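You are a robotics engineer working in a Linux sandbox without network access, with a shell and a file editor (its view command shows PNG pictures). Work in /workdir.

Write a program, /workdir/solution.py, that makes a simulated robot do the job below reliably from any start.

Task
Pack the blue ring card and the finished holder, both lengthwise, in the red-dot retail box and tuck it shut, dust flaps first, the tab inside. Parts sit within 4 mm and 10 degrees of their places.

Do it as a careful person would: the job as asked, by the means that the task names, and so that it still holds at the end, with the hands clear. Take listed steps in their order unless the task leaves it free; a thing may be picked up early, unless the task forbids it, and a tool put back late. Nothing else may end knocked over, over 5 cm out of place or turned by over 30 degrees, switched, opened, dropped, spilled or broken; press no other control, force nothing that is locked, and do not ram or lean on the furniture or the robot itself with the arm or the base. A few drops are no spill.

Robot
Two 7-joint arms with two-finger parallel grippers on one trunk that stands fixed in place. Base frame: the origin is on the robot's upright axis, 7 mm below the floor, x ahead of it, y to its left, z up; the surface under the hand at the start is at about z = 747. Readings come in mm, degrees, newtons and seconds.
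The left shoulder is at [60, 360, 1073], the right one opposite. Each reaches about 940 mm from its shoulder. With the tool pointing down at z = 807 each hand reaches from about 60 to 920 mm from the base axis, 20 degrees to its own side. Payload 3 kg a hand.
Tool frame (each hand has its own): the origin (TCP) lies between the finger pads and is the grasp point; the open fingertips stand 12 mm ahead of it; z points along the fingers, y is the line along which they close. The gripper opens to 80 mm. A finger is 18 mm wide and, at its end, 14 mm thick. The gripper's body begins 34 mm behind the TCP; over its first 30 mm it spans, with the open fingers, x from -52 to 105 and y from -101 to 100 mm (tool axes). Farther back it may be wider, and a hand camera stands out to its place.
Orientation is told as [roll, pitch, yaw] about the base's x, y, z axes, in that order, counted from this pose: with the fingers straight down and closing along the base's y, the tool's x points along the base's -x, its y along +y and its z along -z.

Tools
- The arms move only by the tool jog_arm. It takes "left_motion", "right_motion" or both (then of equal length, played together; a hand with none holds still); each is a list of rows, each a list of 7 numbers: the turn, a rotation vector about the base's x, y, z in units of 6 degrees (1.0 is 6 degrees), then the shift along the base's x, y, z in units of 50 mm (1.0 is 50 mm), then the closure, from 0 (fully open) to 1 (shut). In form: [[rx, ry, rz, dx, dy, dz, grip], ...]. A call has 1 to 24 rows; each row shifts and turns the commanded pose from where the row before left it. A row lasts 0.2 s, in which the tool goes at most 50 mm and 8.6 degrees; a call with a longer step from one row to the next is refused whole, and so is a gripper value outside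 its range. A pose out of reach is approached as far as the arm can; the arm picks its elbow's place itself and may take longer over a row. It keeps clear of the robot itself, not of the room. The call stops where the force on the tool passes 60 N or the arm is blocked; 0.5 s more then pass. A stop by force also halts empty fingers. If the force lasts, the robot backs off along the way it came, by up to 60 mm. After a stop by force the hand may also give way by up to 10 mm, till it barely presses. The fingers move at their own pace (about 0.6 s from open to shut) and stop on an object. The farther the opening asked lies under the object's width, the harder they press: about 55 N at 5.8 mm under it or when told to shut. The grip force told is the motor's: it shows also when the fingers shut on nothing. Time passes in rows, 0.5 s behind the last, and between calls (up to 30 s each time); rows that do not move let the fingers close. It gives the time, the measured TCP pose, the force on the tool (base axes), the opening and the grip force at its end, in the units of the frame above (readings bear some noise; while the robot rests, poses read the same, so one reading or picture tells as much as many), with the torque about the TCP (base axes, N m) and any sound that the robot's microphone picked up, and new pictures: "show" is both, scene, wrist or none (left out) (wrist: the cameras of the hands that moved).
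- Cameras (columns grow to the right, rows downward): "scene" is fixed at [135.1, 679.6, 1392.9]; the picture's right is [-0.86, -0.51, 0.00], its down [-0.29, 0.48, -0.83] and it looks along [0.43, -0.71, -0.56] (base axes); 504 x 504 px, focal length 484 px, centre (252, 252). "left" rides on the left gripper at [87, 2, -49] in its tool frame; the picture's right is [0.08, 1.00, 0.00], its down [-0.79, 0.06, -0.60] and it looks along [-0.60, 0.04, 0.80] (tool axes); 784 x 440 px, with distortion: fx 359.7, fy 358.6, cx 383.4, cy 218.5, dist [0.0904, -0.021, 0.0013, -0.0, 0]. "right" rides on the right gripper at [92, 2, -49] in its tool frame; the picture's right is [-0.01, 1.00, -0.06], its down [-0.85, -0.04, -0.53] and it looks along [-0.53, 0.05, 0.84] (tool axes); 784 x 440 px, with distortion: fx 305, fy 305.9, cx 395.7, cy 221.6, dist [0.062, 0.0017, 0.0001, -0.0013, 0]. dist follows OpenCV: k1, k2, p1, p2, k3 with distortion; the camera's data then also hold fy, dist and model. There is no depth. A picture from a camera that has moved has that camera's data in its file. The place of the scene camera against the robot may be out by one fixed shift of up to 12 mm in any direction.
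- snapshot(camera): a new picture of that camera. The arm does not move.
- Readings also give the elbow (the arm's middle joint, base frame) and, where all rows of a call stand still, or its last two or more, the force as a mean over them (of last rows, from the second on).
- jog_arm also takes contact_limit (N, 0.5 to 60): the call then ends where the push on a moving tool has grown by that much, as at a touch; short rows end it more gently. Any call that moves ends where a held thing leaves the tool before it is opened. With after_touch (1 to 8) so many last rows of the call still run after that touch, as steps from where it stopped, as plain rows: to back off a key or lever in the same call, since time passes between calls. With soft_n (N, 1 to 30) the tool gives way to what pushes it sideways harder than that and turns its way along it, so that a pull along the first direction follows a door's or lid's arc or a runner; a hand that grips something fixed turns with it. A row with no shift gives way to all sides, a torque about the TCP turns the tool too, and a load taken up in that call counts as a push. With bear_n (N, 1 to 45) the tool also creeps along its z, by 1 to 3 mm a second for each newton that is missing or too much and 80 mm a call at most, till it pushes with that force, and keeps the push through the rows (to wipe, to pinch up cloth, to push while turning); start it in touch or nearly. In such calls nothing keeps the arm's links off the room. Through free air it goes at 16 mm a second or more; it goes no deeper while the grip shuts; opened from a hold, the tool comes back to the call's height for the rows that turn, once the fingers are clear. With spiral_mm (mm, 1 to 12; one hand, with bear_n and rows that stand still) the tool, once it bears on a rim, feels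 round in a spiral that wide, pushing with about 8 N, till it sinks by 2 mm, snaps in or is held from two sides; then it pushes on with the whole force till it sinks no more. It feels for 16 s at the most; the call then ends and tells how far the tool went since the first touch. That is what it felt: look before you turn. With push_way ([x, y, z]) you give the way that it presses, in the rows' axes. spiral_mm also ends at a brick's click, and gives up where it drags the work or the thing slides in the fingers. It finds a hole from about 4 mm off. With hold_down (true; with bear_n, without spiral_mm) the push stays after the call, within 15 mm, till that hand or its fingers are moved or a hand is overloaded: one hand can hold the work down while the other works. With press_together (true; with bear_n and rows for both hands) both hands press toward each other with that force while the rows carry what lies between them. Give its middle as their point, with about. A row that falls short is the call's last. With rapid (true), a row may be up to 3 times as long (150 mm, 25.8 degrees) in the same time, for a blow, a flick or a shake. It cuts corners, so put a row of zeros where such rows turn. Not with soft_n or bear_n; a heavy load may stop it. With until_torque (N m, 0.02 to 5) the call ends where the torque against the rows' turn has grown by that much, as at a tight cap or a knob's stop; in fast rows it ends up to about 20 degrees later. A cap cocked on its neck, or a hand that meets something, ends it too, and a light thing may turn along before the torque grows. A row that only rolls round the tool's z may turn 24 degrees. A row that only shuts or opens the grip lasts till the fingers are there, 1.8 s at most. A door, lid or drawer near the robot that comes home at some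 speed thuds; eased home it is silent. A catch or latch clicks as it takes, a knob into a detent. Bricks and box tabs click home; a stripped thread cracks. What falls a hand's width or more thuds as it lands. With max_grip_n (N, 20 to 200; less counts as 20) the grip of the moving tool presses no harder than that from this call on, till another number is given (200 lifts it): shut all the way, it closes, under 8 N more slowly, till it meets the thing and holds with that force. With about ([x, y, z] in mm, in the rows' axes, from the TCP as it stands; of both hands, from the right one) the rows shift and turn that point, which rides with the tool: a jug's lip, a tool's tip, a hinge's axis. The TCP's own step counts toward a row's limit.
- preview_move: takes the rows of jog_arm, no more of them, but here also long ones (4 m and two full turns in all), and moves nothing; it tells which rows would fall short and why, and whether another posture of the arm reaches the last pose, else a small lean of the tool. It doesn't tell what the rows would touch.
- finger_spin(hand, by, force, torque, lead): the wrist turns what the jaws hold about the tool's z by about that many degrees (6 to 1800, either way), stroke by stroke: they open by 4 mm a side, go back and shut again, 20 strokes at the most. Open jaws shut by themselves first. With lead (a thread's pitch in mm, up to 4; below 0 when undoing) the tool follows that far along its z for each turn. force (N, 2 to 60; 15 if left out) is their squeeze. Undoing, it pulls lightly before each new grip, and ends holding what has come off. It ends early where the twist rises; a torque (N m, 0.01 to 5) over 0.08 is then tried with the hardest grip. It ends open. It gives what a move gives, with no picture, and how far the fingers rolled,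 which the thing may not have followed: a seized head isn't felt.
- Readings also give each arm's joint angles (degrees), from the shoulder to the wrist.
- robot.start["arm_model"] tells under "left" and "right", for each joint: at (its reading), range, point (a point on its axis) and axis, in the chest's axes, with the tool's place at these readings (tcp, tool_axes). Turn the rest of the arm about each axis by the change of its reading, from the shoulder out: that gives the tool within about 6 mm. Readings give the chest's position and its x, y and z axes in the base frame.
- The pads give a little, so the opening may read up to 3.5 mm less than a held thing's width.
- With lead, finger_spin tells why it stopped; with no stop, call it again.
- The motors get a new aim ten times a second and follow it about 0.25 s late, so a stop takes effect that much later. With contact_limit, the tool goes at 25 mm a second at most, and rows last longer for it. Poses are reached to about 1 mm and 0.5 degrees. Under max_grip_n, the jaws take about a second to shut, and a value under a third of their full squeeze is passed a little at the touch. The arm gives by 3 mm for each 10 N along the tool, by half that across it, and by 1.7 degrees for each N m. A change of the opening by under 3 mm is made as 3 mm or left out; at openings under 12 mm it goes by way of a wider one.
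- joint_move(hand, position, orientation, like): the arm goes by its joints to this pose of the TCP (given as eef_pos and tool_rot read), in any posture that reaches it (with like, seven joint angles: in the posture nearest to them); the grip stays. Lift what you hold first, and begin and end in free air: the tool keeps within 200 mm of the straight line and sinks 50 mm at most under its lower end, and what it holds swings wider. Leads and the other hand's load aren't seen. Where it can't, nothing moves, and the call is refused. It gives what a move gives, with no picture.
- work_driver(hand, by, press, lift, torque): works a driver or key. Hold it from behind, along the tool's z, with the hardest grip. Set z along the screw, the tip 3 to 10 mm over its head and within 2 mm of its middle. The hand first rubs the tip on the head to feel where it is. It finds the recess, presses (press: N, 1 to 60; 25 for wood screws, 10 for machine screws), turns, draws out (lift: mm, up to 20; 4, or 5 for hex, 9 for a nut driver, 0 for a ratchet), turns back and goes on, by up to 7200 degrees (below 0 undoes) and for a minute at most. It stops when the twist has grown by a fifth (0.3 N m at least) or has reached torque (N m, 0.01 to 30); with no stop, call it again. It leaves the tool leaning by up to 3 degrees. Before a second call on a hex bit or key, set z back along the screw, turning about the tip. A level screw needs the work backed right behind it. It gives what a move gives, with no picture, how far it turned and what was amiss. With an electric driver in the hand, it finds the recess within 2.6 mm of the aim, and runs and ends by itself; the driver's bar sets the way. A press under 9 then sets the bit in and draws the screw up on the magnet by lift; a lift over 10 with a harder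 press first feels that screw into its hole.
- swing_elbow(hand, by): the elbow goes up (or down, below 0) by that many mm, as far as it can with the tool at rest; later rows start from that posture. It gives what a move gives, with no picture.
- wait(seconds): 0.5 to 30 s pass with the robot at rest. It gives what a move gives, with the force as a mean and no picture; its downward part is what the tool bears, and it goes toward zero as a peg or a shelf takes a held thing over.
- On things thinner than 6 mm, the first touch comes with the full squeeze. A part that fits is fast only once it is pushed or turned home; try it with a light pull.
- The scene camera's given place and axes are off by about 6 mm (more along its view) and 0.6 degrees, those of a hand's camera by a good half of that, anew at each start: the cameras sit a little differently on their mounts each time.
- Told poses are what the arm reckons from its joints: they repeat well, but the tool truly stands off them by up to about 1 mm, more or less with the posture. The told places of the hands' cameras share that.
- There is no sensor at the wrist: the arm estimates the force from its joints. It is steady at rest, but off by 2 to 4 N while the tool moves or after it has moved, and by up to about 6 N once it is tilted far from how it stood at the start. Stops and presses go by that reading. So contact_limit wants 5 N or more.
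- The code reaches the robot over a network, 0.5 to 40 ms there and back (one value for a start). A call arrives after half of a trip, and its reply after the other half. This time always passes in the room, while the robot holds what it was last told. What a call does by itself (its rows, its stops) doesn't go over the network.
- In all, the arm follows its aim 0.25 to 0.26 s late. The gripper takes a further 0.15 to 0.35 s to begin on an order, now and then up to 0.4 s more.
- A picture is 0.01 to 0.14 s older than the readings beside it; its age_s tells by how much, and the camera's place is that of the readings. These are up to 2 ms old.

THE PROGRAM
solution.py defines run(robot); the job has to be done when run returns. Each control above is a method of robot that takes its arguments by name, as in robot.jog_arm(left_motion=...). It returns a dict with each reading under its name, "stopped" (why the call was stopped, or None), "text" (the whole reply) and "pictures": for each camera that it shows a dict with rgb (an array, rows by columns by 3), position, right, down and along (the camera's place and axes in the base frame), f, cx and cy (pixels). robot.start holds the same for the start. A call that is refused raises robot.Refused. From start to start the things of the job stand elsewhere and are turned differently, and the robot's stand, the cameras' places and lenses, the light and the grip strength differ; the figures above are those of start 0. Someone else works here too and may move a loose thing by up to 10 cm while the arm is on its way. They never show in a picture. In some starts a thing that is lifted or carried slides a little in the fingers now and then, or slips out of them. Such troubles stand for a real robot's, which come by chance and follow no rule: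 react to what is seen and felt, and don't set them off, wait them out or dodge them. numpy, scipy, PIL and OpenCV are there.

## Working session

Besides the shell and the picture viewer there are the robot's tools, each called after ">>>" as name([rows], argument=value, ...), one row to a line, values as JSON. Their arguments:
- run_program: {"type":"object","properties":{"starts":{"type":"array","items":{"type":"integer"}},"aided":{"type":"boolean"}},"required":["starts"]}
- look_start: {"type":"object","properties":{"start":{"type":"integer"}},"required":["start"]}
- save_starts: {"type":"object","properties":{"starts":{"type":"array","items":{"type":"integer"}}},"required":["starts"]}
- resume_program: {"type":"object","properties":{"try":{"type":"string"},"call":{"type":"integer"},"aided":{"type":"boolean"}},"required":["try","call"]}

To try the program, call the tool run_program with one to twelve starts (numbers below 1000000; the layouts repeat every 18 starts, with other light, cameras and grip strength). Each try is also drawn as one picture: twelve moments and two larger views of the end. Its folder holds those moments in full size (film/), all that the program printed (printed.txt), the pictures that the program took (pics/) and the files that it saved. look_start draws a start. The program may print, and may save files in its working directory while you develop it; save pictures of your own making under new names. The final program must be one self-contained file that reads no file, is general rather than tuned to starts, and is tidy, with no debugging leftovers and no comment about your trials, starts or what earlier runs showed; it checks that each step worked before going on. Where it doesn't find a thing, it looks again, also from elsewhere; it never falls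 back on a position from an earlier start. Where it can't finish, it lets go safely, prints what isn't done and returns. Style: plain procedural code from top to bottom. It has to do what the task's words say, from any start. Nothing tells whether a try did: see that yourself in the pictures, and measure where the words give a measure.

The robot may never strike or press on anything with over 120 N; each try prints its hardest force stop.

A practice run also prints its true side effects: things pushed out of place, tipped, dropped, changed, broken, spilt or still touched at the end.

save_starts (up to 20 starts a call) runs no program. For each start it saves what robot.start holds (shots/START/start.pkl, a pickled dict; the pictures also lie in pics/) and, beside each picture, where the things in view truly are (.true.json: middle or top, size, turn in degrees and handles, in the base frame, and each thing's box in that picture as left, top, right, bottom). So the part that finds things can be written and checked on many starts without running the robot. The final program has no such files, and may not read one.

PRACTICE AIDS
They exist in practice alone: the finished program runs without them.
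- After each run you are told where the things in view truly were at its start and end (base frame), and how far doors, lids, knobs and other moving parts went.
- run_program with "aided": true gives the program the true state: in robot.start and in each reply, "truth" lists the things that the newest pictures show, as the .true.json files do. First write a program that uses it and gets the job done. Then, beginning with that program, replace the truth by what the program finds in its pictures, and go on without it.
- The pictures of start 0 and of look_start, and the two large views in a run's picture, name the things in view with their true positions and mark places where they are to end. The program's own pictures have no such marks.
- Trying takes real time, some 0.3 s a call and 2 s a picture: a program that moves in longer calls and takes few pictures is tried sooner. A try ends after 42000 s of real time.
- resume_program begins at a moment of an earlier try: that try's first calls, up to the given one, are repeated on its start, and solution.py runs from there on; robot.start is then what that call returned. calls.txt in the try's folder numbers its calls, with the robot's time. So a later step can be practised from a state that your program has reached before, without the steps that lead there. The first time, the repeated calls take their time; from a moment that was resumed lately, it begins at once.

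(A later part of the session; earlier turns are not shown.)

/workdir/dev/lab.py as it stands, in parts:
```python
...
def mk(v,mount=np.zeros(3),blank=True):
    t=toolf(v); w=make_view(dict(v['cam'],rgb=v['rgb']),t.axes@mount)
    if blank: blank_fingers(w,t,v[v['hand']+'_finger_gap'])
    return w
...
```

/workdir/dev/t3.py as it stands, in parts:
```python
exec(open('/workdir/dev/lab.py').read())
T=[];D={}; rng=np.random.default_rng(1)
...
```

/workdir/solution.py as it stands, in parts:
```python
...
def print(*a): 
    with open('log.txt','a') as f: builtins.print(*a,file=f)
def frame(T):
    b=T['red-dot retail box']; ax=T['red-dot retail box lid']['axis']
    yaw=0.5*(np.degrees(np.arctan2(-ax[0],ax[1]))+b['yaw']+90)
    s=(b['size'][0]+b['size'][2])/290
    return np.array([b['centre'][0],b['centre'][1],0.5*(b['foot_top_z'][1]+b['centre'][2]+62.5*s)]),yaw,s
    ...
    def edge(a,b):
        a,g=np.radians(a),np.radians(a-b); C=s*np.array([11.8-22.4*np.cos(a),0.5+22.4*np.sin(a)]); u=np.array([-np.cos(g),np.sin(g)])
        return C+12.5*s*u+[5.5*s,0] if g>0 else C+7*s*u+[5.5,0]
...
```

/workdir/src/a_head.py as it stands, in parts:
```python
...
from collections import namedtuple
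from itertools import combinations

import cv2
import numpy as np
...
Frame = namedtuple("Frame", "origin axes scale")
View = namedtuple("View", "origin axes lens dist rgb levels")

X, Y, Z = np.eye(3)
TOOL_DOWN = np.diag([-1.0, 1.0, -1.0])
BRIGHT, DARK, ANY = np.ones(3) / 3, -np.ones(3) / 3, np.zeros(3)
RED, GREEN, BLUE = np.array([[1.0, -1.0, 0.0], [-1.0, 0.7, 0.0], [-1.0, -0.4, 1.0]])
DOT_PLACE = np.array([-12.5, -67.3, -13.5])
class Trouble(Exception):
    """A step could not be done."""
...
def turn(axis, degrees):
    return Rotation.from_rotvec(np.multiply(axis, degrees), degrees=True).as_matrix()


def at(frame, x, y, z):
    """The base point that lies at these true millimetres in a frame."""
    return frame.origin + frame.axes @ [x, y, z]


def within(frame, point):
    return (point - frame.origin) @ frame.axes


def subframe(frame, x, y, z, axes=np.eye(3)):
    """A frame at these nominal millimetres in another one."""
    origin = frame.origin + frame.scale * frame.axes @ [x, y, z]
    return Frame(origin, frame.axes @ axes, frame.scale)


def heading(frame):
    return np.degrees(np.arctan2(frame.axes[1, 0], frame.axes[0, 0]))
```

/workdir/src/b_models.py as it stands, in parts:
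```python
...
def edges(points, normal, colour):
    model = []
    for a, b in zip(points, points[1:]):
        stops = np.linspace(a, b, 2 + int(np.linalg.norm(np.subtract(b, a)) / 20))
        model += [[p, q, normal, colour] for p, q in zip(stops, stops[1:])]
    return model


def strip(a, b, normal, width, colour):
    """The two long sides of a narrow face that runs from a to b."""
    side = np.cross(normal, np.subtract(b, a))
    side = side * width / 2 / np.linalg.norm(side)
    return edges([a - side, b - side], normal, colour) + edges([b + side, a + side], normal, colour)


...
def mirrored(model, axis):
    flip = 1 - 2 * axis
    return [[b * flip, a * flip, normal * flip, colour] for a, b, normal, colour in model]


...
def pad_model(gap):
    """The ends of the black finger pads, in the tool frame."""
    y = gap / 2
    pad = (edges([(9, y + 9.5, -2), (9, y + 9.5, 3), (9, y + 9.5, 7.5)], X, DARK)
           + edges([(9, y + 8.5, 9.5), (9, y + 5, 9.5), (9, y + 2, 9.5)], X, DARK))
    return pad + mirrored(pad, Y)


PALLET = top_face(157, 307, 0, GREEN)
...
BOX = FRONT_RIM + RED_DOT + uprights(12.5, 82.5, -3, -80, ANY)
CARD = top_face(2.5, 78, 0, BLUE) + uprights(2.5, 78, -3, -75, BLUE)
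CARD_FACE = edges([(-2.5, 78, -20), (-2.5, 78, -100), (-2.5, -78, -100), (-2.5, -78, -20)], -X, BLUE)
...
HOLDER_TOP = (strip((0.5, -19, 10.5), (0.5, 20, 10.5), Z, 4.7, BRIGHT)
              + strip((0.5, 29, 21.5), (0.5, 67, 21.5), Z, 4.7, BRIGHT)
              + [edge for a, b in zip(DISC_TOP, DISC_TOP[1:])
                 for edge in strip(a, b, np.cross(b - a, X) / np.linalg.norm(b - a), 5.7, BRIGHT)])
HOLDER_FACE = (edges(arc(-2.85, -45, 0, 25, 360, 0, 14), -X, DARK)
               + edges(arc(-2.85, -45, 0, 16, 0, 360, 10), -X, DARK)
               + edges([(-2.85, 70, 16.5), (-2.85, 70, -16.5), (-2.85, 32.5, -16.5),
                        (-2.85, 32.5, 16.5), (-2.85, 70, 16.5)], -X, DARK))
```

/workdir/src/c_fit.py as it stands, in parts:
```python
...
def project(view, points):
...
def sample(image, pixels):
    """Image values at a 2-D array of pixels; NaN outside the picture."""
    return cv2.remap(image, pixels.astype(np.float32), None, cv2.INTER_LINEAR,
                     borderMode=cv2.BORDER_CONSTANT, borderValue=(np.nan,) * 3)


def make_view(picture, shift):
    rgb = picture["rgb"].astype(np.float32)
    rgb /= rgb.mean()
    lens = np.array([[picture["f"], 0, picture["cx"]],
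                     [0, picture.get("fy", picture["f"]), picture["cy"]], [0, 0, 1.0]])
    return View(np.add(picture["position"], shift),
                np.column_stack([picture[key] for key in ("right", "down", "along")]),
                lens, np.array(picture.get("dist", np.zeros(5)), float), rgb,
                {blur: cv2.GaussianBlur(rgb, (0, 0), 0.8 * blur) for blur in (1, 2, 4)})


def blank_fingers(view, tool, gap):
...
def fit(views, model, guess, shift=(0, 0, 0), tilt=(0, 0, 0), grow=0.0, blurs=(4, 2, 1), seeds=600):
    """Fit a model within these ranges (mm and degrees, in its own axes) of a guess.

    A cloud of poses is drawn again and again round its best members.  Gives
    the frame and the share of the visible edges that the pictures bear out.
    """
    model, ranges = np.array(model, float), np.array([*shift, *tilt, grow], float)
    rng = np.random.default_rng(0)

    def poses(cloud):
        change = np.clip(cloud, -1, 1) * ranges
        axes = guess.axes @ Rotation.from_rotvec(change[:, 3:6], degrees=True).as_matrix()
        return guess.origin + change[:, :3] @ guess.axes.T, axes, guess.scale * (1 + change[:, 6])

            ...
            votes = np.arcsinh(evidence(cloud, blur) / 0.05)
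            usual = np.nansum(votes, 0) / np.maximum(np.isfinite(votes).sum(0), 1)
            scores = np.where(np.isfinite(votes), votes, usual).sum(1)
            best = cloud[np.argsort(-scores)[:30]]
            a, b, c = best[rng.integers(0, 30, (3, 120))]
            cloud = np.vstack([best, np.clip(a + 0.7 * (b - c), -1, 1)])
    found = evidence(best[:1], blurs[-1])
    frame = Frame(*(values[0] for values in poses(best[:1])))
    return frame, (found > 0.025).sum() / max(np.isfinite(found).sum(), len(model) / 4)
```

```bash
cd /workdir && python - <<'EOF'
s=open('/workdir/src/c_fit.py').read()
s=s.replace("    return frame, (found > 0.025).sum() / max(np.isfinite(found).sum(), len(model) / 4)","    return frame, np.nansum(np.tanh(found / 0.08)) / max(np.isfinite(found).sum(), len(model) / 4)")
s=s.replace("the frame and the share of the visible edges that the pictures bear out.","the frame and its support: 1 where all visible edges are sharp, 0 for none.")
s+='''def red_rays(view):
    """Sight lines to the small red spots of a picture."""
    red, green, blue = np.moveaxis(view.levels[1], 2, 0)
    mask = (red > 1.5 * green) & (red > 1.25 * blue) & (red > 0.35)
    _, _, stats, centres = cv2.connectedComponentsWithStats(mask.astype(np.uint8))
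    rays = []
    for area, centre in zip(stats[1:, cv2.CC_STAT_AREA], centres[1:]):
        if 5 < area < 1500:
            ray = view.axes @ [*cv2.undistortPoints(centre, view.lens, view.dist).ravel(), 1]
            rays.append((view.origin, ray / np.linalg.norm(ray)))
    return rays


def red_points(views):
    """Places where sight lines to red spots from two pictures meet."""
    points = []
    for (a, u), (b, v) in combinations([ray for view in views for ray in red_rays(view)], 2):
        reach = np.linalg.lstsq(np.column_stack([u, -v]), b - a, rcond=None)[0]
        p, q = a + reach[0] * u, b + reach[1] * v
        if 100 < reach.min() and reach.max() < 800 and np.linalg.norm(p - q) < 6:
            points.append((p + q) / 2)
    places = []
    while points and len(places) < 5:
        near = np.linalg.norm(np.array(points) - np.array(points)[:, None], axis=2) < 15
        group = near[near.sum(1).argmax()]
        places.append(np.median(np.array(points)[group], 0))
        points = list(np.array(points)[~group])
    return places


def likely_lines(views, box, height, colour):
    """Frames on the best straight streaks of a colour at one height round the box."""
    x, y = np.mgrid[-320:200:2.0, -440:440:2.0]
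    level = np.stack([x, y, np.full_like(x, height)], -1)
    maps = [sample(v.levels[1], project(v, box.origin + box.scale * level @ box.axes.T)) @ colour
            for v in views]
    shared = np.nan_to_num(np.fmin.reduce(maps))
    shared = cv2.morphologyEx(shared, cv2.MORPH_TOPHAT, np.ones((21, 21)))
    shared[(np.abs(x - 12) < 32) & (np.abs(y) < 90)] = 0
    u, v = np.mgrid[-70:71:2.0, -70:71:2.0]
    headings, answers = np.arange(-90, 90, 4), []
    for angle in np.radians(headings):
        across = (u * np.cos(angle) + v * np.sin(angle)) / 4
        ridge = (1 - across ** 2) * np.exp(-across ** 2 / 2) * (np.hypot(u, v) < 70)
        answers.append(cv2.filter2D(np.sqrt(shared), -1, ridge))
    strength, lines = np.max(answers, 0), []
    for _ in range(4):
        cell = np.unravel_index(strength.argmax(), x.shape)
        angle = headings[np.argmax([answer[cell] for answer in answers])]
        lines.append(subframe(box, *level[cell], turn(Z, angle)))
        strength[np.hypot(x - x[cell], y - y[cell]) < 50] = 0
    return lines


'''
open('/workdir/src/c_fit.py','w').write(s)
s=open('/workdir/src/a_head.py').read()
s=s.replace("from itertools import combinations\n","from itertools import combinations\nfrom types import SimpleNamespace\n")
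s=s.replace('''View = namedtuple("View", "origin axes lens dist rgb levels")
''','''View = namedtuple("View", "origin axes lens dist rgb levels")
Part = namedtuple("Part", "name hand colour top rise model face grips hang place lean release")
''')
s=s.replace('''TOOL_DOWN =''','''HERE = Frame(np.zeros(3), np.eye(3), 1.0)
SIDE = {"left": 1, "right": -1}
OTHER = {"left": "right", "right": "left"}
TOOL_DOWN =''')
s=s.replace('''def heading(''','''def relative(frame, inner):
    """Express inner (a frame or a view) in a frame's axes."""
    return inner._replace(origin=within(frame, inner.origin), axes=frame.axes.T @ inner.axes)


def carried(frame, inner):
    """The opposite of relative."""
    return inner._replace(origin=at(frame, *inner.origin), axes=frame.axes @ inner.axes)


def tool_pose(frame, x, y, z, yaw, pitch=0):
    return carried(frame, Frame(np.array([x, y, z]), turn(Z, yaw) @ turn(Y, pitch) @ TOOL_DOWN, 1.0))


def heading(''')
open('/workdir/src/a_head.py','w').write(s)
s=open('/workdir/src/c_fit.py').read()
s=s.replace("def make_view(picture, shift):","def make_view(picture):").replace('np.add(picture["position"], shift)','np.array(picture["position"], float)')
open('/workdir/src/c_fit.py','w').write(s)
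s=open('/workdir/dev/lab.py').read()
s=s.replace("w=make_view(dict(v['cam'],rgb=v['rgb']),t.axes@mount)","w=make_view(dict(v['cam'],rgb=v['rgb'])); w=carried(t,relative(Frame(*mount),relative(t,w))) if isinstance(mount,tuple) else w._replace(origin=w.origin+t.axes@mount)").replace("[a-d]_","[a-z]_")
open('/workdir/dev/lab.py','w').write(s)
s=open('/workdir/src/b_models.py').read()
s=s.rstrip()+'''

# Lid, tab and flap stand along z of a frame on their hinge.
TAB_TIP = strip((0, -66, 34.3), (0, 66, 34.3), Z, 1.3, BRIGHT)
LID = strip((0.4, -78, 11.2), (0.4, 78, 11.2), X, 22.8, BRIGHT)
FLAP = edges([(0.4, 10.5, 3), (0.4, 3, 18), (0.4, -6, 18), (0.4, -7, 3)], X, BRIGHT)

# top: height of the standing part's top edge against the rim; rise: that edge over its frame;
# grips: where it may be taken; hang: how far it hangs under the hand; place: its x in the box;
# lean: how it is let go, so that it lands without sliding or falling forward;
# release: the lowest height at which the fingers stay off the lid.
PARTS = (
    Part("ring card", "right", BLUE, top=-25, rise=0, model=CARD, face=CARD_FACE,
         grips=((0, -2), (-30, -2), (30, -2)), hang=100, place=7.0,
         lean=turn(Y, -1.0), release=31),
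    Part("holder", "left", BRIGHT, top=-82, rise=17, model=HOLDER_TOP + HOLDER_FACE, face=HOLDER_FACE,
         grips=((-39, 26), (42, 20)), hang=62, place=-0.5,
         lean=turn(Y, -1.0) @ turn(X, -4.3), release=25),
)


'''
open('/workdir/src/b_models.py','w').write(s)
EOF
cat > src/d_move.py <<'EOF'
# ------------------------------------------------------------------ motion

def tool(rig, hand):
    turned = Rotation.from_euler("xyz", rig.reply[hand + "_tool_rot"], degrees=True).as_matrix()
    return Frame(np.array(rig.reply[hand + "_eef_pos"], float), turned @ TOOL_DOWN, 1.0)


def move(rig, hand, *poses, step=40, gap=None, rest=0, **options):
    """Go through poses by at most step mm a row, then stand still for rest rows."""
    if gap is not None:
        rig.gap[hand] = gap
    rows = []
    for pose in poses:
        spin = Rotation.from_matrix(pose.axes @ rig.aim[hand].axes.T).as_rotvec(degrees=True)
        shift = pose.origin - rig.aim[hand].origin
        count = 1 + int(max(np.linalg.norm(shift) / step, np.linalg.norm(spin) / 8))
        rows += [[*(spin / 6 / count), *(shift / 50 / count)]] * count
        rig.aim[hand] = pose
    rows = [[float(v) for v in (*row, 1 - rig.gap[hand] / 80)] for row in rows + [[0] * 6] * rest]
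    for first in range(0, len(rows), 24):
        rig.reply = rig.robot.jog_arm(**{hand + "_motion": rows[first:first + 24]}, **options)
        if rig.reply["stopped"]:
            rig.aim[hand] = tool(rig, hand)
            raise Trouble(rig.reply["stopped"])


def settle(rig, hand, pose, **options):
    """Go to a pose and take out what the arm falls short by."""
    move(rig, hand, pose, rest=1, **options)
    if np.linalg.norm(tool(rig, hand).origin - pose.origin) > 6:
        raise Trouble(f"the {hand} hand can't reach its place")
    move(rig, hand, carried(pose, relative(tool(rig, hand), pose)), rest=1)


def raised(pose, height):
    return pose._replace(origin=pose.origin + height * Z)


def travel(rig, hand, pose, height, **options):
    """Go to a pose by way of a base height, turning the wrist the way that it can."""
    start, middle = rig.aim[hand], 180 - 50 * SIDE[hand]
    a, b = ((heading(p) - middle + 180) % 360 for p in (start, pose))
    up, over = (raised(p, max(height - p.origin[2], 0)) for p in (start, pose))
    halfway = Frame((up.origin + over.origin) / 2, turn(Z, (b - a) / 2) @ start.axes, 1.0)
    move(rig, hand, up, halfway, over, pose, **options)


def park(rig, hand, box):
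    travel(rig, hand, tool_pose(box, -90, 320 * SIDE[hand], 170, -60 * SIDE[hand]), box.origin[2] + 80)


def holding(rig, hand):
    return 1.5 < rig.reply[hand + "_finger_gap"] < 8 and rig.gap[hand] == 0


def photograph(rig, hand, poses, gap=56):
    """Take a picture at each pose.  Gives (picture, tool pose, finger gap) for each."""
    shots = []
    travel(rig, hand, poses[0], poses[0].origin[2])
    for pose in poses:
        move(rig, hand, pose, gap=gap, rest=2 if gap == rig.gap[hand] else 6)
        picture = rig.robot.snapshot(camera=hand)["pictures"][hand]
        shots.append((picture, tool(rig, hand), rig.reply[hand + "_finger_gap"]))
    return shots


def develop(rig, hand, shots):
    """Views from the camera's true place, without the hand's own fingers."""
    views = []
    for picture, pose, gap in shots:
        views.append(carried(pose, relative(rig.mount[hand], relative(pose, make_view(picture)))))
        blank_fingers(views[-1], pose, gap)
    return views


def look(rig, hand, poses, gap=56):
    return develop(rig, hand, photograph(rig, hand, poses, gap))


def survey_poses(hand, middle):
    return [tool_pose(middle, x, y * SIDE[hand], 225, 0, 10)
            for x, y in ((-170, 110), (-90, 190), (-170, 280))]


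def look_across(rig, hand, box, places, height=75):
    """Look along the box from over these x."""
    return look(rig, hand, [tool_pose(box, x, 12 * SIDE[hand], height, -90 * SIDE[hand]) for x in places])


EOF
cat > src/e_find.py <<'EOF'
# ---------------------------------------------------------- finding things

def mount_by_fingers(rig, hand, shots):
    """Correct where the camera sits by where it sees the finger pads."""
    views = [relative(pose, make_view(picture)) for picture, pose, _ in shots]
    mount, support = fit(views, pad_model(shots[-1][2]), rig.mount[hand],
                         shift=(12, 8, 14), tilt=(0, 0, 2), seeds=4000)
    if support > 0.5:
        rig.mount[hand] = mount
    return support > 0.5


def mount_by_pallet(rig, hand, shots, pallet):
    """Turn the camera till it sees the pallet level.  Gives the pallet's scale."""
    seen, _ = fit(develop(rig, hand, shots), PALLET, pallet, shift=(8, 8, 8), tilt=(1.5,) * 3, grow=0.02)
    slope = Rotation.from_rotvec(np.cross(Z, seen.axes[:, 2]) @ shots[0][1].axes).as_matrix()
    rig.mount[hand] = rig.mount[hand]._replace(axes=rig.mount[hand].axes @ slope)
    mount_by_fingers(rig, hand, shots)
    return seen.scale


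def box_at_dot(views, dot):
    guess = Frame(dot - 0.97 * DOT_PLACE, np.eye(3), 0.97)
    box, _ = fit(views, BOX, guess, shift=(25, 12, 6), tilt=(0, 0, 20), grow=0.1, seeds=3000)
    pallet, support = fit(views, PALLET, subframe(box, -40, 0, -125),
                          shift=(8, 8, 10), tilt=(0, 0, 3), grow=0.06, seeds=1500)
    return pallet, support


def find_box(rig):
    """Search the bench with both hands, and calibrate their cameras on the way."""
    for x, y in ((530, 0), (450, 60), (620, -60), (530, 170), (530, -170)):
        middle = Frame(np.array([x, y, 880.0]), np.eye(3), 1.0)
        for hand in SIDE:
            travel(rig, hand, survey_poses(hand, middle)[-1], 1080)
        shots = {hand: photograph(rig, hand, survey_poses(hand, middle)) for hand in SIDE}
        if not all([mount_by_fingers(rig, hand, shots[hand]) for hand in SIDE]):
            continue
        views = [view for hand in SIDE for view in develop(rig, hand, shots[hand])]
        for dot in red_points(views):
            pallet, support = box_at_dot(views, dot)
            if support > 0.5:
                scale = np.mean([mount_by_pallet(rig, hand, shots[hand], pallet) for hand in SIDE])
                return subframe(pallet._replace(scale=scale), 40, 0, 125)
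    raise Trouble("the red-dot box was not found")


def measure_box(rig, hand, box):
    """The box as this hand sees it from close by, and the views."""
    for _ in range(3):
        views = look_across(rig, hand, box, (-90, 0, 45))
        found, support = fit(views, BOX, box, shift=(6, 6, 6), tilt=(0, 0, 2.5), seeds=1500)
        if support > 0.45:
            return found, views
        box = find_box(rig)
    raise Trouble("the box could not be measured")


def fit_standing(views, part, guess, reach):
    """Fit a part that stands on its edge, either way round."""
    return max((fit(views, part.model, subframe(guess, 0, 0, 0, turn(Z, way)),
                    shift=(reach, 2 * reach, 4), tilt=(3.5, 0, reach), seeds=2500) for way in (0, 180)),
               key=lambda result: result[1])


def find_part(rig, part, box):
    """Search for a standing part and measure it from close by."""
    side = SIDE[part.hand]
    for x, y in ((70, 0), (0, 90), (170, 40), (70, -110)):
        views = look(rig, part.hand, survey_poses(part.hand, subframe(box, x, y * side, -70)))
        guesses = [fit_standing(views, part, subframe(line, 0, 0, -part.rise), 12)
                   for line in likely_lines(views, box, part.top, part.colour)]
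        guess, support = max(guesses, key=lambda result: result[1])
        if support < 0.35:
            continue
        level = Frame(guess.origin, turn(Z, (heading(guess) + 90 - 30 * side) % 180 - 90 + 30 * side), 1.0)
        height = box.origin[2] + 65 - guess.origin[2]
        views = look(rig, part.hand, [tool_pose(level, x, 10 * side, height, -90 * side) for x in (-70, 0, 70)])
        found, support = fit_standing(views, part, guess, 6)
        if support > 0.5:
            return found
    raise Trouble(f"the {part.name} was not found standing")


def tilt_about_hinge(views, model, hinge, first, last, play):
    """The angle of a leaf from shut, searched between first and last."""
    guess = subframe(hinge, 0, 0, 0, turn(Y, (first + last) / 2 - 90))
    leaf, support = fit(views, model, guess, shift=play, tilt=(0, (last - first) / 2, 0),
                        blurs=(1,), seeds=3000)
    x, _, z = leaf.axes[:, 2] @ hinge.axes
    return leaf, np.degrees(np.arctan2(z, -x)), support


def find_tab(views, box):
    """The tab's tip in the box frame, or None where it isn't standing free."""
    leaf, _, support = tilt_about_hinge(views, TAB_TIP, subframe(box, *HINGE), 35, 165, (0, 0, 2.5))
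    return within(box, subframe(leaf, 0, 0, 34.3).origin) if support > 0.4 else None


def lid_angle(rig, box):
    """How far a lid with its tab inside stands open; None if the tab is out."""
    views = look_across(rig, "left", box, (-70, 35))
    _, angle, support = tilt_about_hinge(views, LID, subframe(box, *HINGE), -5, 40, (2.5, 0, 2.5))
    return angle if support > 0.6 and angle < 33 and find_tab(views, box) is None else None


EOF
cat > src/f_job.py <<'EOF'
# --------------------------------------------------------- filling the box

def bend_lid_back(rig, box):
    """Crease the lid backwards, so that it leaves room for the fingers."""
    for deeper in range(4):
        box, views = measure_box(rig, "right", box)
        tip = find_tab(views, box)
        if tip is not None and tip[0] > 28 * box.scale:
            return box
        path = [tool_pose(box, x, 0, z, 90) for x, z in
                ((-6, 60), (-6, 26), (8, 24), (24, 21), (32, 17), (32, 13 - deeper), (20, 25), (0, 45))]
        move(rig, "right", raised(path[0], 15), path[0], gap=1, rest=4)
        move(rig, "right", *path[1:6], step=6, rest=4)
        move(rig, "right", *path[6:], step=6)
    raise Trouble("the lid does not stay open")


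def clearance(pose, box):
    """The distance between the hand's body or camera and the open box."""
    grid = np.mgrid[-13:38:10, -83:84:8.3, -60:31:10].reshape(3, -1).T
    points = within(pose, box.origin + grid @ box.axes.T)
    blocks = (((-33, -103, -140), (33, 103, -32)), ((-55, -35, -140), (115, 35, -28)))
    return min(np.linalg.norm(points - np.clip(points, *block), axis=1).min() for block in blocks)


def choose_grip(part, found, box):
    """The first grip that suits the wrist and keeps the hand off the box."""
    side, grips = SIDE[part.hand], []
    for y, z in part.grips:
        spot = Frame(subframe(found, 0, y, z).origin, turn(Z, heading(found)), 1.0)
        grips += [tool_pose(spot, 0, 0, 0, yaw) for yaw in (-90 * side, 90 * side)
                  if abs((heading(found) + yaw + 50 * side + 180) % 360 - 180) < 145]
    return max(grips, key=lambda grip: min(clearance(grip, box), 8))


def pick(rig, part, box):
    """Take a part by its top edge.  Gives the grip, and the part in the tool frame."""
    hand = part.hand
    for _ in range(4):
        found = find_part(rig, part, box)
        if part.model is CARD and abs(heading(found)) > 90:
            found = subframe(found, 0, 0, 0, turn(Z, 180))
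        grip = choose_grip(part, found, box)
        travel(rig, hand, raised(grip, 35), box.origin[2] + 65)
        views = look(rig, hand, [raised(grip, 35)], gap=30)
        again, support = fit(views, part.model, found, shift=(5, 0, 0), tilt=(0, 0, 3))
        if support < 0.45:
            continue
        grip = carried(again, relative(found, grip))
        settle(rig, hand, grip, step=10, contact_limit=10)
        move(rig, hand, gap=0, rest=1, max_grip_n=45)
        if holding(rig, hand):
            return grip, relative(grip, again)
        move(rig, hand, gap=30, rest=4)
    raise Trouble(f"the {part.name} could not be gripped")


def measure_held(rig, part, held, box):
    """See with the other hand how the part hangs over the box, in the tool frame."""
    side = -SIDE[part.hand]
    for y, z in ((75, 130), (120, 160), (60, 100)):
        view, = look(rig, OTHER[part.hand], [tool_pose(box, -165, y * side, z, -y / 5 * side, -20)], gap=80)
        seen, box_support = fit([view], BOX, box, shift=(0, 6, 6))
        hand = tool(rig, part.hand)
        found, support = fit([carried(box, relative(seen, view))], part.face, carried(hand, held),
                             shift=(0, 16, 20), tilt=(18, 0, 0), seeds=3000)
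        if support > 0.6 and box_support > 0.4:
            return relative(hand, found)
    raise Trouble(f"the {part.name} was not seen hanging over the box")


def pose_over_box(part, held, box, x, height):
    """The tool pose at this height which hangs the part lengthwise over the box's middle."""
    pose = carried(subframe(box, 0, 0, 0, part.lean), relative(held, HERE))
    return pose._replace(origin=at(box, x, within(box, pose.origin)[1], height))


def lower_into_box(rig, part, held, box):
    hand, x = part.hand, part.place * box.scale - 1
    hover = part.hang + 36
    move(rig, hand, raised(rig.aim[hand], 40), step=15)
    travel(rig, hand, pose_over_box(part, held, box, x - 2, hover), box.origin[2] + hover + 15, step=30)
    held = measure_held(rig, part, held, box)
    move(rig, hand, pose_over_box(part, held, box, x - 2, hover),
         pose_over_box(part, held, box, x - 2, part.release + 15), step=12)
    settle(rig, hand, pose_over_box(part, held, box, x, part.release), step=8)
    if not holding(rig, hand):
        raise Trouble(f"the {part.name} slipped out of the fingers")
    move(rig, hand, gap=12.5, rest=7)
    move(rig, hand, raised(rig.aim[hand], 45), step=15)


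def place_in_box(views, part, box):
    """Where the part's top edge lies across the box; None if it isn't inside."""
    if part.model is CARD:
        model, guess = strip((0, -50, 0), (0, 50, 0), Z, 5, BLUE), subframe(box, 0, 0, -23)
    else:
        model, guess = HOLDER_TOP, subframe(box, 0, 0, -97, turn(X, -3.3))
    found, support = fit(views[1:2], model, guess, shift=(9.5, 8, 0), tilt=(0, 0, 4), blurs=(2, 1))
    return within(box, found.origin)[0] if support > 0.4 else None


def pack(rig, part, box):
    for _ in range(3):
        grip, held = pick(rig, part, box)
        try:
            lower_into_box(rig, part, held, box)
        except Trouble as trouble:
            print(f"Trying again: {trouble}")
            if holding(rig, part.hand):
                travel(rig, part.hand, raised(grip, 30), box.origin[2] + part.hang + 50, step=25)
                move(rig, part.hand, grip, step=5)
            move(rig, part.hand, gap=14, rest=5)
        park(rig, OTHER[part.hand], box)
        box, views = measure_box(rig, part.hand, box)
        if place_in_box(views, part, box) is not None:
            return box
    raise Trouble(f"the {part.name} is not in the box")


# -------------------------------------------------------- shutting the box

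def fold_flap(rig, box, end):
    """Sweep the dust flap at one end inwards and crease it."""
    hinge = subframe(box, 0, 82 * end, 0, turn(Z, 90 * end))
    for deeper in range(3):
        path = [tool_pose(box, -1.5, end * (82.5 * box.scale + y), z + TIP, 0) for y, z in
                ((23, 45), (23, 8), (-3, 8), (-9, 3), (-19, 2), (-19, -1 - deeper))]
        travel(rig, "left", path[0], path[0].origin[2])
        move(rig, "left", gap=1, rest=1)
        move(rig, "left", path[1], step=20)
        move(rig, "left", *path[2:], step=6, rest=4)
        move(rig, "left", raised(path[-1], 50), step=15)
        views = look(rig, "left", [tool_pose(box, 45, 85 * end, 70, 0)])
        model = mirrored(FLAP, Y) if end > 0 else FLAP
        _, angle, support = tilt_about_hinge(views, model, hinge, 0, 80, (0, 2, 0))
        if support > 0.5 and angle < 65:
            return
    raise Trouble("a dust flap does not stay folded")


def fence_box(rig, box):
    """Put the right fingers round the box's end without squeezing, so that it can't rock."""
    end = -82.5 * box.scale
    travel(rig, "right", tool_pose(box, 1, end - 60, 60, 90, -60), box.origin[2] + 100, gap=45)
    move(rig, "right", tool_pose(box, 1, end - 35, -5, 90, -60))
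    settle(rig, "right", tool_pose(box, 1, end + 1, -24, 90, -60), step=10)
    move(rig, "right", gap=25 * box.scale + 2.5, rest=4)


def pad_edge(box, x, z):
    """The left tool pose that puts the front finger's inner tip edge here."""
    return tool_pose(box, x + TUCK_GAP / 2, 0, z + TIP, -90)


def stand_lid_up(rig, box, from_front):
    """Bring the lid upright with the insides of the fingers.  Gives the tab's tip."""
    for further in (0, 2, 4):
        travel(rig, "left", pad_edge(box, -18, 50), box.origin[2] + 62, gap=TUCK_GAP)
        if from_front or further:
            move(rig, "left", pad_edge(box, -18, 18), pad_edge(box, 26, 18), step=5, rest=2)
            move(rig, "left", pad_edge(box, -8, 18), step=5)
        else:
            move(rig, "left", pad_edge(box, -8, 50), pad_edge(box, -8, 18), step=10)
        move(rig, "left", pad_edge(box, 7.5 - further - TUCK_GAP, 18), step=5, rest=1)
        move(rig, "left", pad_edge(box, -33, 18), pad_edge(box, -33, 50), step=8)
        tip = find_tab(look_across(rig, "left", box, (-70, 0, 45)), box)
        if tip is not None and 0 < tip[0] < 21:
            return tip
    raise Trouble("the lid does not stand upright")


def tuck_path(scale):
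    """Where the pad's edge goes to curl the tab under the lid and lead it behind the front wall."""
    path = []
    for lid, tab in np.radians([(85, 85), (78, 102), (68, 113), (55, 116), (43, 117),
                                (32, 117), (25, 114), (19, 109)]):
        x = HINGE[0] - 22.4 * np.cos(lid) - 7 * np.cos(lid - tab)
        z = HINGE[2] + 22.4 * np.sin(lid) + 7 * np.sin(lid - tab)
        path.append((scale * x + BOX_GIVE, scale * z))
    return path


def tuck_tab(rig, box):
    for attempt, lead in enumerate((0, 1.5, -1, 3, 0)):
        x, _, z = stand_lid_up(rig, box, from_front=attempt > 0)
        move(rig, "left", pad_edge(box, x + 5.3, z + 18))
        settle(rig, "left", pad_edge(box, x + 5.3, z + 4), step=8)
        path = [pad_edge(box, x + 5.3, z - 1)] + [pad_edge(box, u + lead, v) for u, v in tuck_path(box.scale)]
        move(rig, "left", *path, step=1.5, rest=2)
        move(rig, "left", pad_edge(box, -15, 3), step=0.8)
        move(rig, "left", pad_edge(box, -22, 12), pad_edge(box, -22, 45), step=6)
        if lid_angle(rig, box) is not None:
            return
    raise Trouble("the tab does not go inside")


def press_lid(rig, box):
    for depth in (0, 1.5, 3):
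        move(rig, "left", pad_edge(box, 2, 45), pad_edge(box, 2, 15), step=20)
        move(rig, "left", pad_edge(box, 2, -depth), step=2, rest=2)
        move(rig, "left", pad_edge(box, 2, 45), step=8)
        angle = lid_angle(rig, box)
        if angle is None:
            break
        if angle < 5:
            return
    raise Trouble("the lid does not stay shut")


def let_go(rig):
    """Open each hand a little and draw it back along its fingers."""
    for hand in SIDE:
        try:
            pose = rig.aim[hand] = tool(rig, hand)
            move(rig, hand, gap=min(rig.reply[hand + "_finger_gap"] + 14, 80), rest=5)
            back = pose._replace(origin=at(pose, 0, 0, -50))
            move(rig, hand, back, raised(back, 60), step=15)
        except (Trouble, rig.robot.Refused) as trouble:
            print(f"The {hand} hand could not draw back: {trouble}")


def run(robot):
    rig = SimpleNamespace(robot=robot, reply=robot.start, mount=dict.fromkeys(SIDE, HERE))
    rig.aim = {hand: tool(rig, hand) for hand in SIDE}
    rig.gap = {hand: min(robot.start[hand + "_finger_gap"], 80) for hand in SIDE}
    to_do = ["pack the ring card", "pack the holder", "fold the dust flaps", "tuck the box shut"]
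    try:
        box = bend_lid_back(rig, find_box(rig))
        box = pack(rig, PARTS[0], box)
        to_do.pop(0)

        park(rig, "right", box)
        box, _ = measure_box(rig, "left", box)
        box = pack(rig, PARTS[1], box)
        to_do.pop(0)

        for end in (1, -1):
            fold_flap(rig, box, end)
        to_do.pop(0)

        park(rig, "left", box)
        fence_box(rig, measure_box(rig, "right", box)[0])
        box, _ = measure_box(rig, "left", box)
        tuck_tab(rig, box)
        press_lid(rig, box)
        print("The card and the holder are packed, and the box is tucked shut.")
    except (Trouble, robot.Refused) as trouble:
        print(f"Stopped: {trouble}. Not done: {', '.join(to_do)}.")
    let_go(rig)
EOF
sed -i 's/^DOT_PLACE = .*/&\nHINGE = (11.8, 0, 0.5)\nTIP = 12.0  # how far the fingertips stand ahead of the TCP\nTUCK_GAP = 56\nBOX_GIVE = 5.5  # how far the rim, the pad and the arms give while the tab is bent/' src/a_head.py
cat > dev/wrap.py <<'EOF'


# ===================== practice wrapper: logging only =====================
import pickle, sys, time
np.set_printoptions(precision=1,suppress=True,linewidth=200)
_S=dict(T={},views=[],calls=0)
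def _log(*a):
    with open('log.txt','a') as f: print(*a,file=f)
def _truth(r):
    t=r.get('truth')
    if isinstance(t,dict): t=t.get('things',t)
    if t: _S['T'].update({x['name']:x for x in t})
def _tbox():
    T=_S['T']; b=T['red-dot retail box']; l=T['red-dot retail box lid']; ax=l['axis']; s=T['packing pallet']['size'][0]/620
    A=turn(Z,0.5*(np.degrees(np.arctan2(-ax[0],ax[1]))+b['yaw']+90))
    return Frame(0.5*(np.array(b['centre'])+[0,0,62.5*s]+np.array(l['pivot'])-s*A@[11.8,0,0.5]),A,s)
def _state():
    T=_S['T']
    try: f=_tbox()
    except KeyError: return ''
    b=T['red-dot retail box']; out=f"box t{b['tilt']}"
    for n in('ring card','finished holder'):
        if n in T:
            d=(np.array(T[n]['centre'])-b['centre'])@f.axes; t=T[n]
            out+=f" | {n.split()[1]} {d[0]:.1f},{d[1]:.1f},{d[2]:.0f} t{t['tilt']} y{(t['yaw']-b['yaw']+180)%360-180:.0f} h{t['foot_top_z'][1]-t['foot_top_z'][0]-(100 if 'card' in n else 56)*f.scale:.0f}"
    g=lambda n:T.get('red-dot retail box '+n,{}).get('now',-1)
    return out+f" | L{g('left dust flap'):.0f} R{g('right dust flap'):.0f} lid {g('lid'):.0f} tab {g('tuck tab'):.0f}"
def _stack(): 
    f=sys._getframe(2); n=[]
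    while f and f.f_code.co_name!='_run0':
        if f.f_code.co_name[0] not in '_<' and f.f_code.co_name not in('look','photograph','run','look_across','move','travel','settle','run_path'): n.append(f.f_code.co_name)
        f=f.f_back
    return n
class _Robot:
    def __init__(s,r): s.r=r; s.start=r.start; s.Refused=r.Refused; _truth(r.start)
    def jog_arm(s,**k):
        r=s.r.jog_arm(**k); _truth(r); _S['calls']+=1; h='left' if 'left_motion' in k else 'right'; _S['r']=r
        with open('trace.txt','a') as f: print(_S['calls'],r['t'],(_stack()+['run'])[0],h[0],np.array(r[h+'_eef_pos']),np.array(r[h+'_tool_rot']),r[h+'_finger_gap'],np.array(r[h+'_contact_force']),_state(),r.get('heard',''),r['stopped'] or '',file=f)
        if r['stopped']: _log('STOPPED',_S['calls'],r['stopped'])
        return {a:b for a,b in r.items() if a!='truth'}
    def snapshot(s,camera):
        r=s.r.snapshot(camera=camera); _truth(r); _S['calls']+=1; c=dict(r['pictures'][camera]); rgb=c.pop('rgb')
        _S['views'].append(dict(tag=_stack()[0],call=_S['calls'],hand=camera,cam=c,rgb=rgb,truth=dict(_S['T']),**{k:v for k,v in _S['r'].items() if k.endswith(('eef_pos','tool_rot','finger_gap'))}))
        return r
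_fit=fit
def fit(views,model,guess,*a,**k):
    t=time.process_time(); f,q=_fit(views,model,guess,*a,**k); n=_stack(); e=''
    name=[a for a,b in globals().items() if b is model and a.isupper()]
    try:
        b=_tbox(); r=relative(b,f)
        if n[0]!='mount_by_fingers': e=f"{r.origin} {Rotation.from_matrix(r.axes).as_euler('xyz',degrees=True)} s{100*(f.scale/b.scale-1):.1f}"
    except KeyError: pass
    _log(' ',_S['calls'],'<'.join(n[:2]),*name,f'{q:.2f}',e or f"{f.origin} {Rotation.from_matrix(f.axes).as_euler('xyz',degrees=True)} {f.scale:.3f}",f'{time.process_time()-t:.1f}s')
    return f,q
def _wrap(n):
    g=globals()[n]
    def _w(*a,**k):
        if isinstance(a[0],SimpleNamespace): _S['rig']=a[0]
        r=g(*a,**k); _log(_S['calls'],n,np.round(r,1) if isinstance(r,(float,np.ndarray)) else '-' if r is None else '',_state()); return r
    globals()[n]=_w
for _n in('bend_lid_back','pick','measure_held','lower_into_box','place_in_box','fold_flap','fence_box','stand_lid_up','lid_angle','let_go'): _wrap(_n)
_run0=run
def run(robot):
    try: _run0(_Robot(robot))
    finally:
        for v in _S['views']: v['mount']=tuple(_S['rig'].mount[v['hand']]) if 'rig' in _S else tuple(HERE)
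        pickle.dump(_S['views'],open('views.pkl','wb'))
EOF
cat > dev/build.sh <<'EOF'
#!/bin/bash
# build.sh [clean]
cd /workdir; cat src/[a-z]_*.py > solution.py; [ "$1" = clean ] || cat dev/wrap.py >> solution.py; python -c "import runpy; runpy.run_path('solution.py')"; wc -l solution.py
EOF
chmod +x dev/build.sh; dev/build.sh
```

```text
817 solution.py
```

>>> run_program(starts=[28], aided=true)

```text
start 28: the program ran to its end; ended at 125 s after 83 calls; force stops 0; side effects: none; picture: runs/017_start28/film.png
truly, at the start (base frame, mm): ring card middle [444.0, -207.0, 807.0], turned 93.0 degrees; finished holder middle [432.0, 168.0, 784.0], turned -15.0 degrees; red-dot retail box left dust flap middle [529.0, 77.0, 889.0], turned to 92.0 degrees (shut 0.0, open 90.0); red-dot retail box right dust flap middle [536.0, -83.0, 889.0], turned to 92.0 degrees (shut 0.0, open 90.0); red-dot retail box tuck tab middle [546.0, -2.0, 909.0], turned to 20.0 degrees (shut 90.0, open 22.0); red-dot retail box lid middle [545.0, -3.0, 892.0], turned to 100.0 degrees (shut 0.0, open 110.0); red-dot retail box middle [532.0, -3.0, 820.0], turned -87.0 degrees; green-sealed box middle [619.0, 508.0, 814.0], turned -99.0 degrees; red-sealed box middle [676.0, 496.0, 814.0], turned -99.0 degrees; packing pallet middle [493.0, -5.0, 772.0], turned -87.0 degrees; blue-sealed box middle [733.0, 489.0, 814.0], turned -99.0 degrees; retail box leaflet middle [800.0, 32.0, 880.0], turned -77.0 degrees; ribbed foam stand middle [705.0, 494.0, 764.0], turned -99.0 degrees; orange-sealed box middle [790.0, 478.0, 814.0], turned -99.0 degrees
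truly, at the end (base frame, mm): ring card middle [444.0, -207.0, 807.0], turned 93.0 degrees; finished holder middle [432.0, 168.0, 784.0], turned -15.0 degrees; red-dot retail box tuck tab middle [564.0, -1.0, 898.0], turned to 11.1 degrees (shut 90.0, open 22.0); red-dot retail box lid middle [551.0, -2.0, 887.0], turned to 144.8 degrees (shut 0.0, open 110.0); red-dot retail box right dust flap middle [535.0, -83.0, 889.0], turned to 91.1 degrees (shut 0.0, open 90.0); red-dot retail box left dust flap middle [528.0, 77.0, 889.0], turned to 91.1 degrees (shut 0.0, open 90.0); red-dot retail box middle [531.0, -3.0, 820.0], turned -87.0 degrees; packing pallet middle [493.0, -5.0, 772.0], turned -87.0 degrees; retail box leaflet middle [800.0, 32.0, 880.0], turned -77.0 degrees
truly, parts that move: red-dot retail box left dust flap turns from 0 (shut) to 90 (open) degrees: 92 at the start, 91.1 to 92 on the way, 91.1 at the end; red-dot retail box right dust flap turns from 0 (shut) to 90 (open) degrees: 92 at the start, 91.1 to 92 on the way, 91.1 at the end; red-dot retail box tuck tab turns from 90 (shut) to 22 (open) degrees: 20 at the start, -0 to 20 on the way, 11.1 at the end; red-dot retail box lid turns from 0 (shut) to 110 (open) degrees: 100 at the start, 100 to 175 on the way, 144.8 at the end
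Stopped: the lid does not stay open. Not done: pack the ring card, pack the holder, fold the dust flaps, tuck the box shut.
```

```bash
cd /workdir && cut -c1-170 $(ls -d runs/* | tail -1)/log.txt
```

```text
  16 mount_by_fingers<find_box 1.00 [ 3.8  3.4 -7.7] [0. 0. 0.] 1.000 0.1s
  16 mount_by_fingers<find_box 1.00 [ 2.8 -2.6 -4.1] [ 0.   0.  -0.5] 1.000 0.1s
  16 box_at_dot<find_box BOX 0.57 [ 2.2 -1.9 -1. ] [0.  0.  0.1] s1.4 0.7s
  16 box_at_dot<find_box PALLET 0.64 [ -35.    -4.4 -130. ] [ 0.   0.  -0.5] s0.6 0.9s
  16 mount_by_pallet<find_box PALLET 0.84 [ -36.2    0.  -122.7] [-0.3 -0.4 -0. ] s-0.5 0.4s
  16 mount_by_fingers<mount_by_pallet 1.00 [ 3.9  3.4 -7.7] [ 0.3 -0.4  0.4] 1.000 0.1s
  16 mount_by_pallet<find_box PALLET 0.84 [ -38.3   -5.6 -125.1] [-0.3  0.7 -0.7] s-0.6 0.4s
  16 mount_by_fingers<mount_by_pallet 1.00 [ 2.7 -2.5 -4. ] [ 0.3  0.7 -0. ] 1.000 0.1s
  23 measure_box<bend_lid_back BOX 0.39 [ 0.6  0.2 -2.9] [ 0.   0.  -0.1] s-0.5 0.3s
  39 mount_by_fingers<find_box 0.99 [ 3.8  3.5 -7.8] [ 0.3 -0.4  0.3] 1.000 0.1s
  39 mount_by_fingers<find_box 1.00 [ 2.5 -2.5 -3.7] [0.3 0.7 0. ] 1.000 0.1s
  39 box_at_dot<find_box BOX 0.57 [ 2.4 -0.7 -0.3] [ 0.   0.  -0.3] s1.1 0.8s
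  39 box_at_dot<find_box PALLET 0.59 [ -33.7   -0.1 -127.3] [ 0.   0.  -0.3] s0.5 0.9s
  39 mount_by_pallet<find_box PALLET 0.84 [ -39.4    3.7 -120.5] [-0.1  0.3  0.1] s-1.1 0.4s
  39 mount_by_fingers<mount_by_pallet 0.99 [ 3.9  3.6 -7.8] [ 0.4 -0.1  0.5] 1.000 0.1s
  39 mount_by_pallet<find_box PALLET 0.84 [ -35.4   -2.6 -121.7] [-0.  -0.  -0.3] s-0.6 0.4s
  39 mount_by_fingers<mount_by_pallet 1.00 [ 2.4 -2.5 -3.7] [0.4 0.7 0.1] 1.000 0.1s
  46 measure_box<bend_lid_back BOX 0.74 [ 0.6 -0.5 -0.5] [ 0.   0.  -0.2] s-0.8 0.3s
  46 tilt_about_hinge<find_tab TAB_TIP 0.79 [12.4 -0.6  2.4] [ 0.   2.7 -0.2] s-0.8 0.1s
  56 measure_box<bend_lid_back BOX 0.79 [ 0.8 -0.2 -0. ] [ 0.   0.  -0.3] s-0.8 0.3s
  56 tilt_about_hinge<find_tab TAB_TIP 0.48 [12.3 -0.3  0.9] [  0.  -39.   -0.3] s-0.8 0.1s
  66 measure_box<bend_lid_back BOX 0.79 [ 0.6 -0.5  0.4] [ 0.   0.  -0.4] s-0.8 0.3s
  66 tilt_about_hinge<find_tab TAB_TIP 0.49 [12.  -0.5  0.8] [ -0.  -38.6  -0.4] s-0.8 0.1s
  76 measure_box<bend_lid_back BOX 0.77 [ 0.6 -0.4  0.3] [ 0.   0.  -0.3] s-0.8 0.3s
  76 tilt_about_hinge<find_tab TAB_TIP 0.49 [12.  -0.5  0.5] [  0.  -38.4  -0.3] s-0.8 0.1s
83 let_go - box t0 | card -97.3,-199.3,-13 t0 y-180 h-0 | holder -90.1,175.8,-36 t91 y72 h8 | L91 R91 lid 145 tab 11
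```

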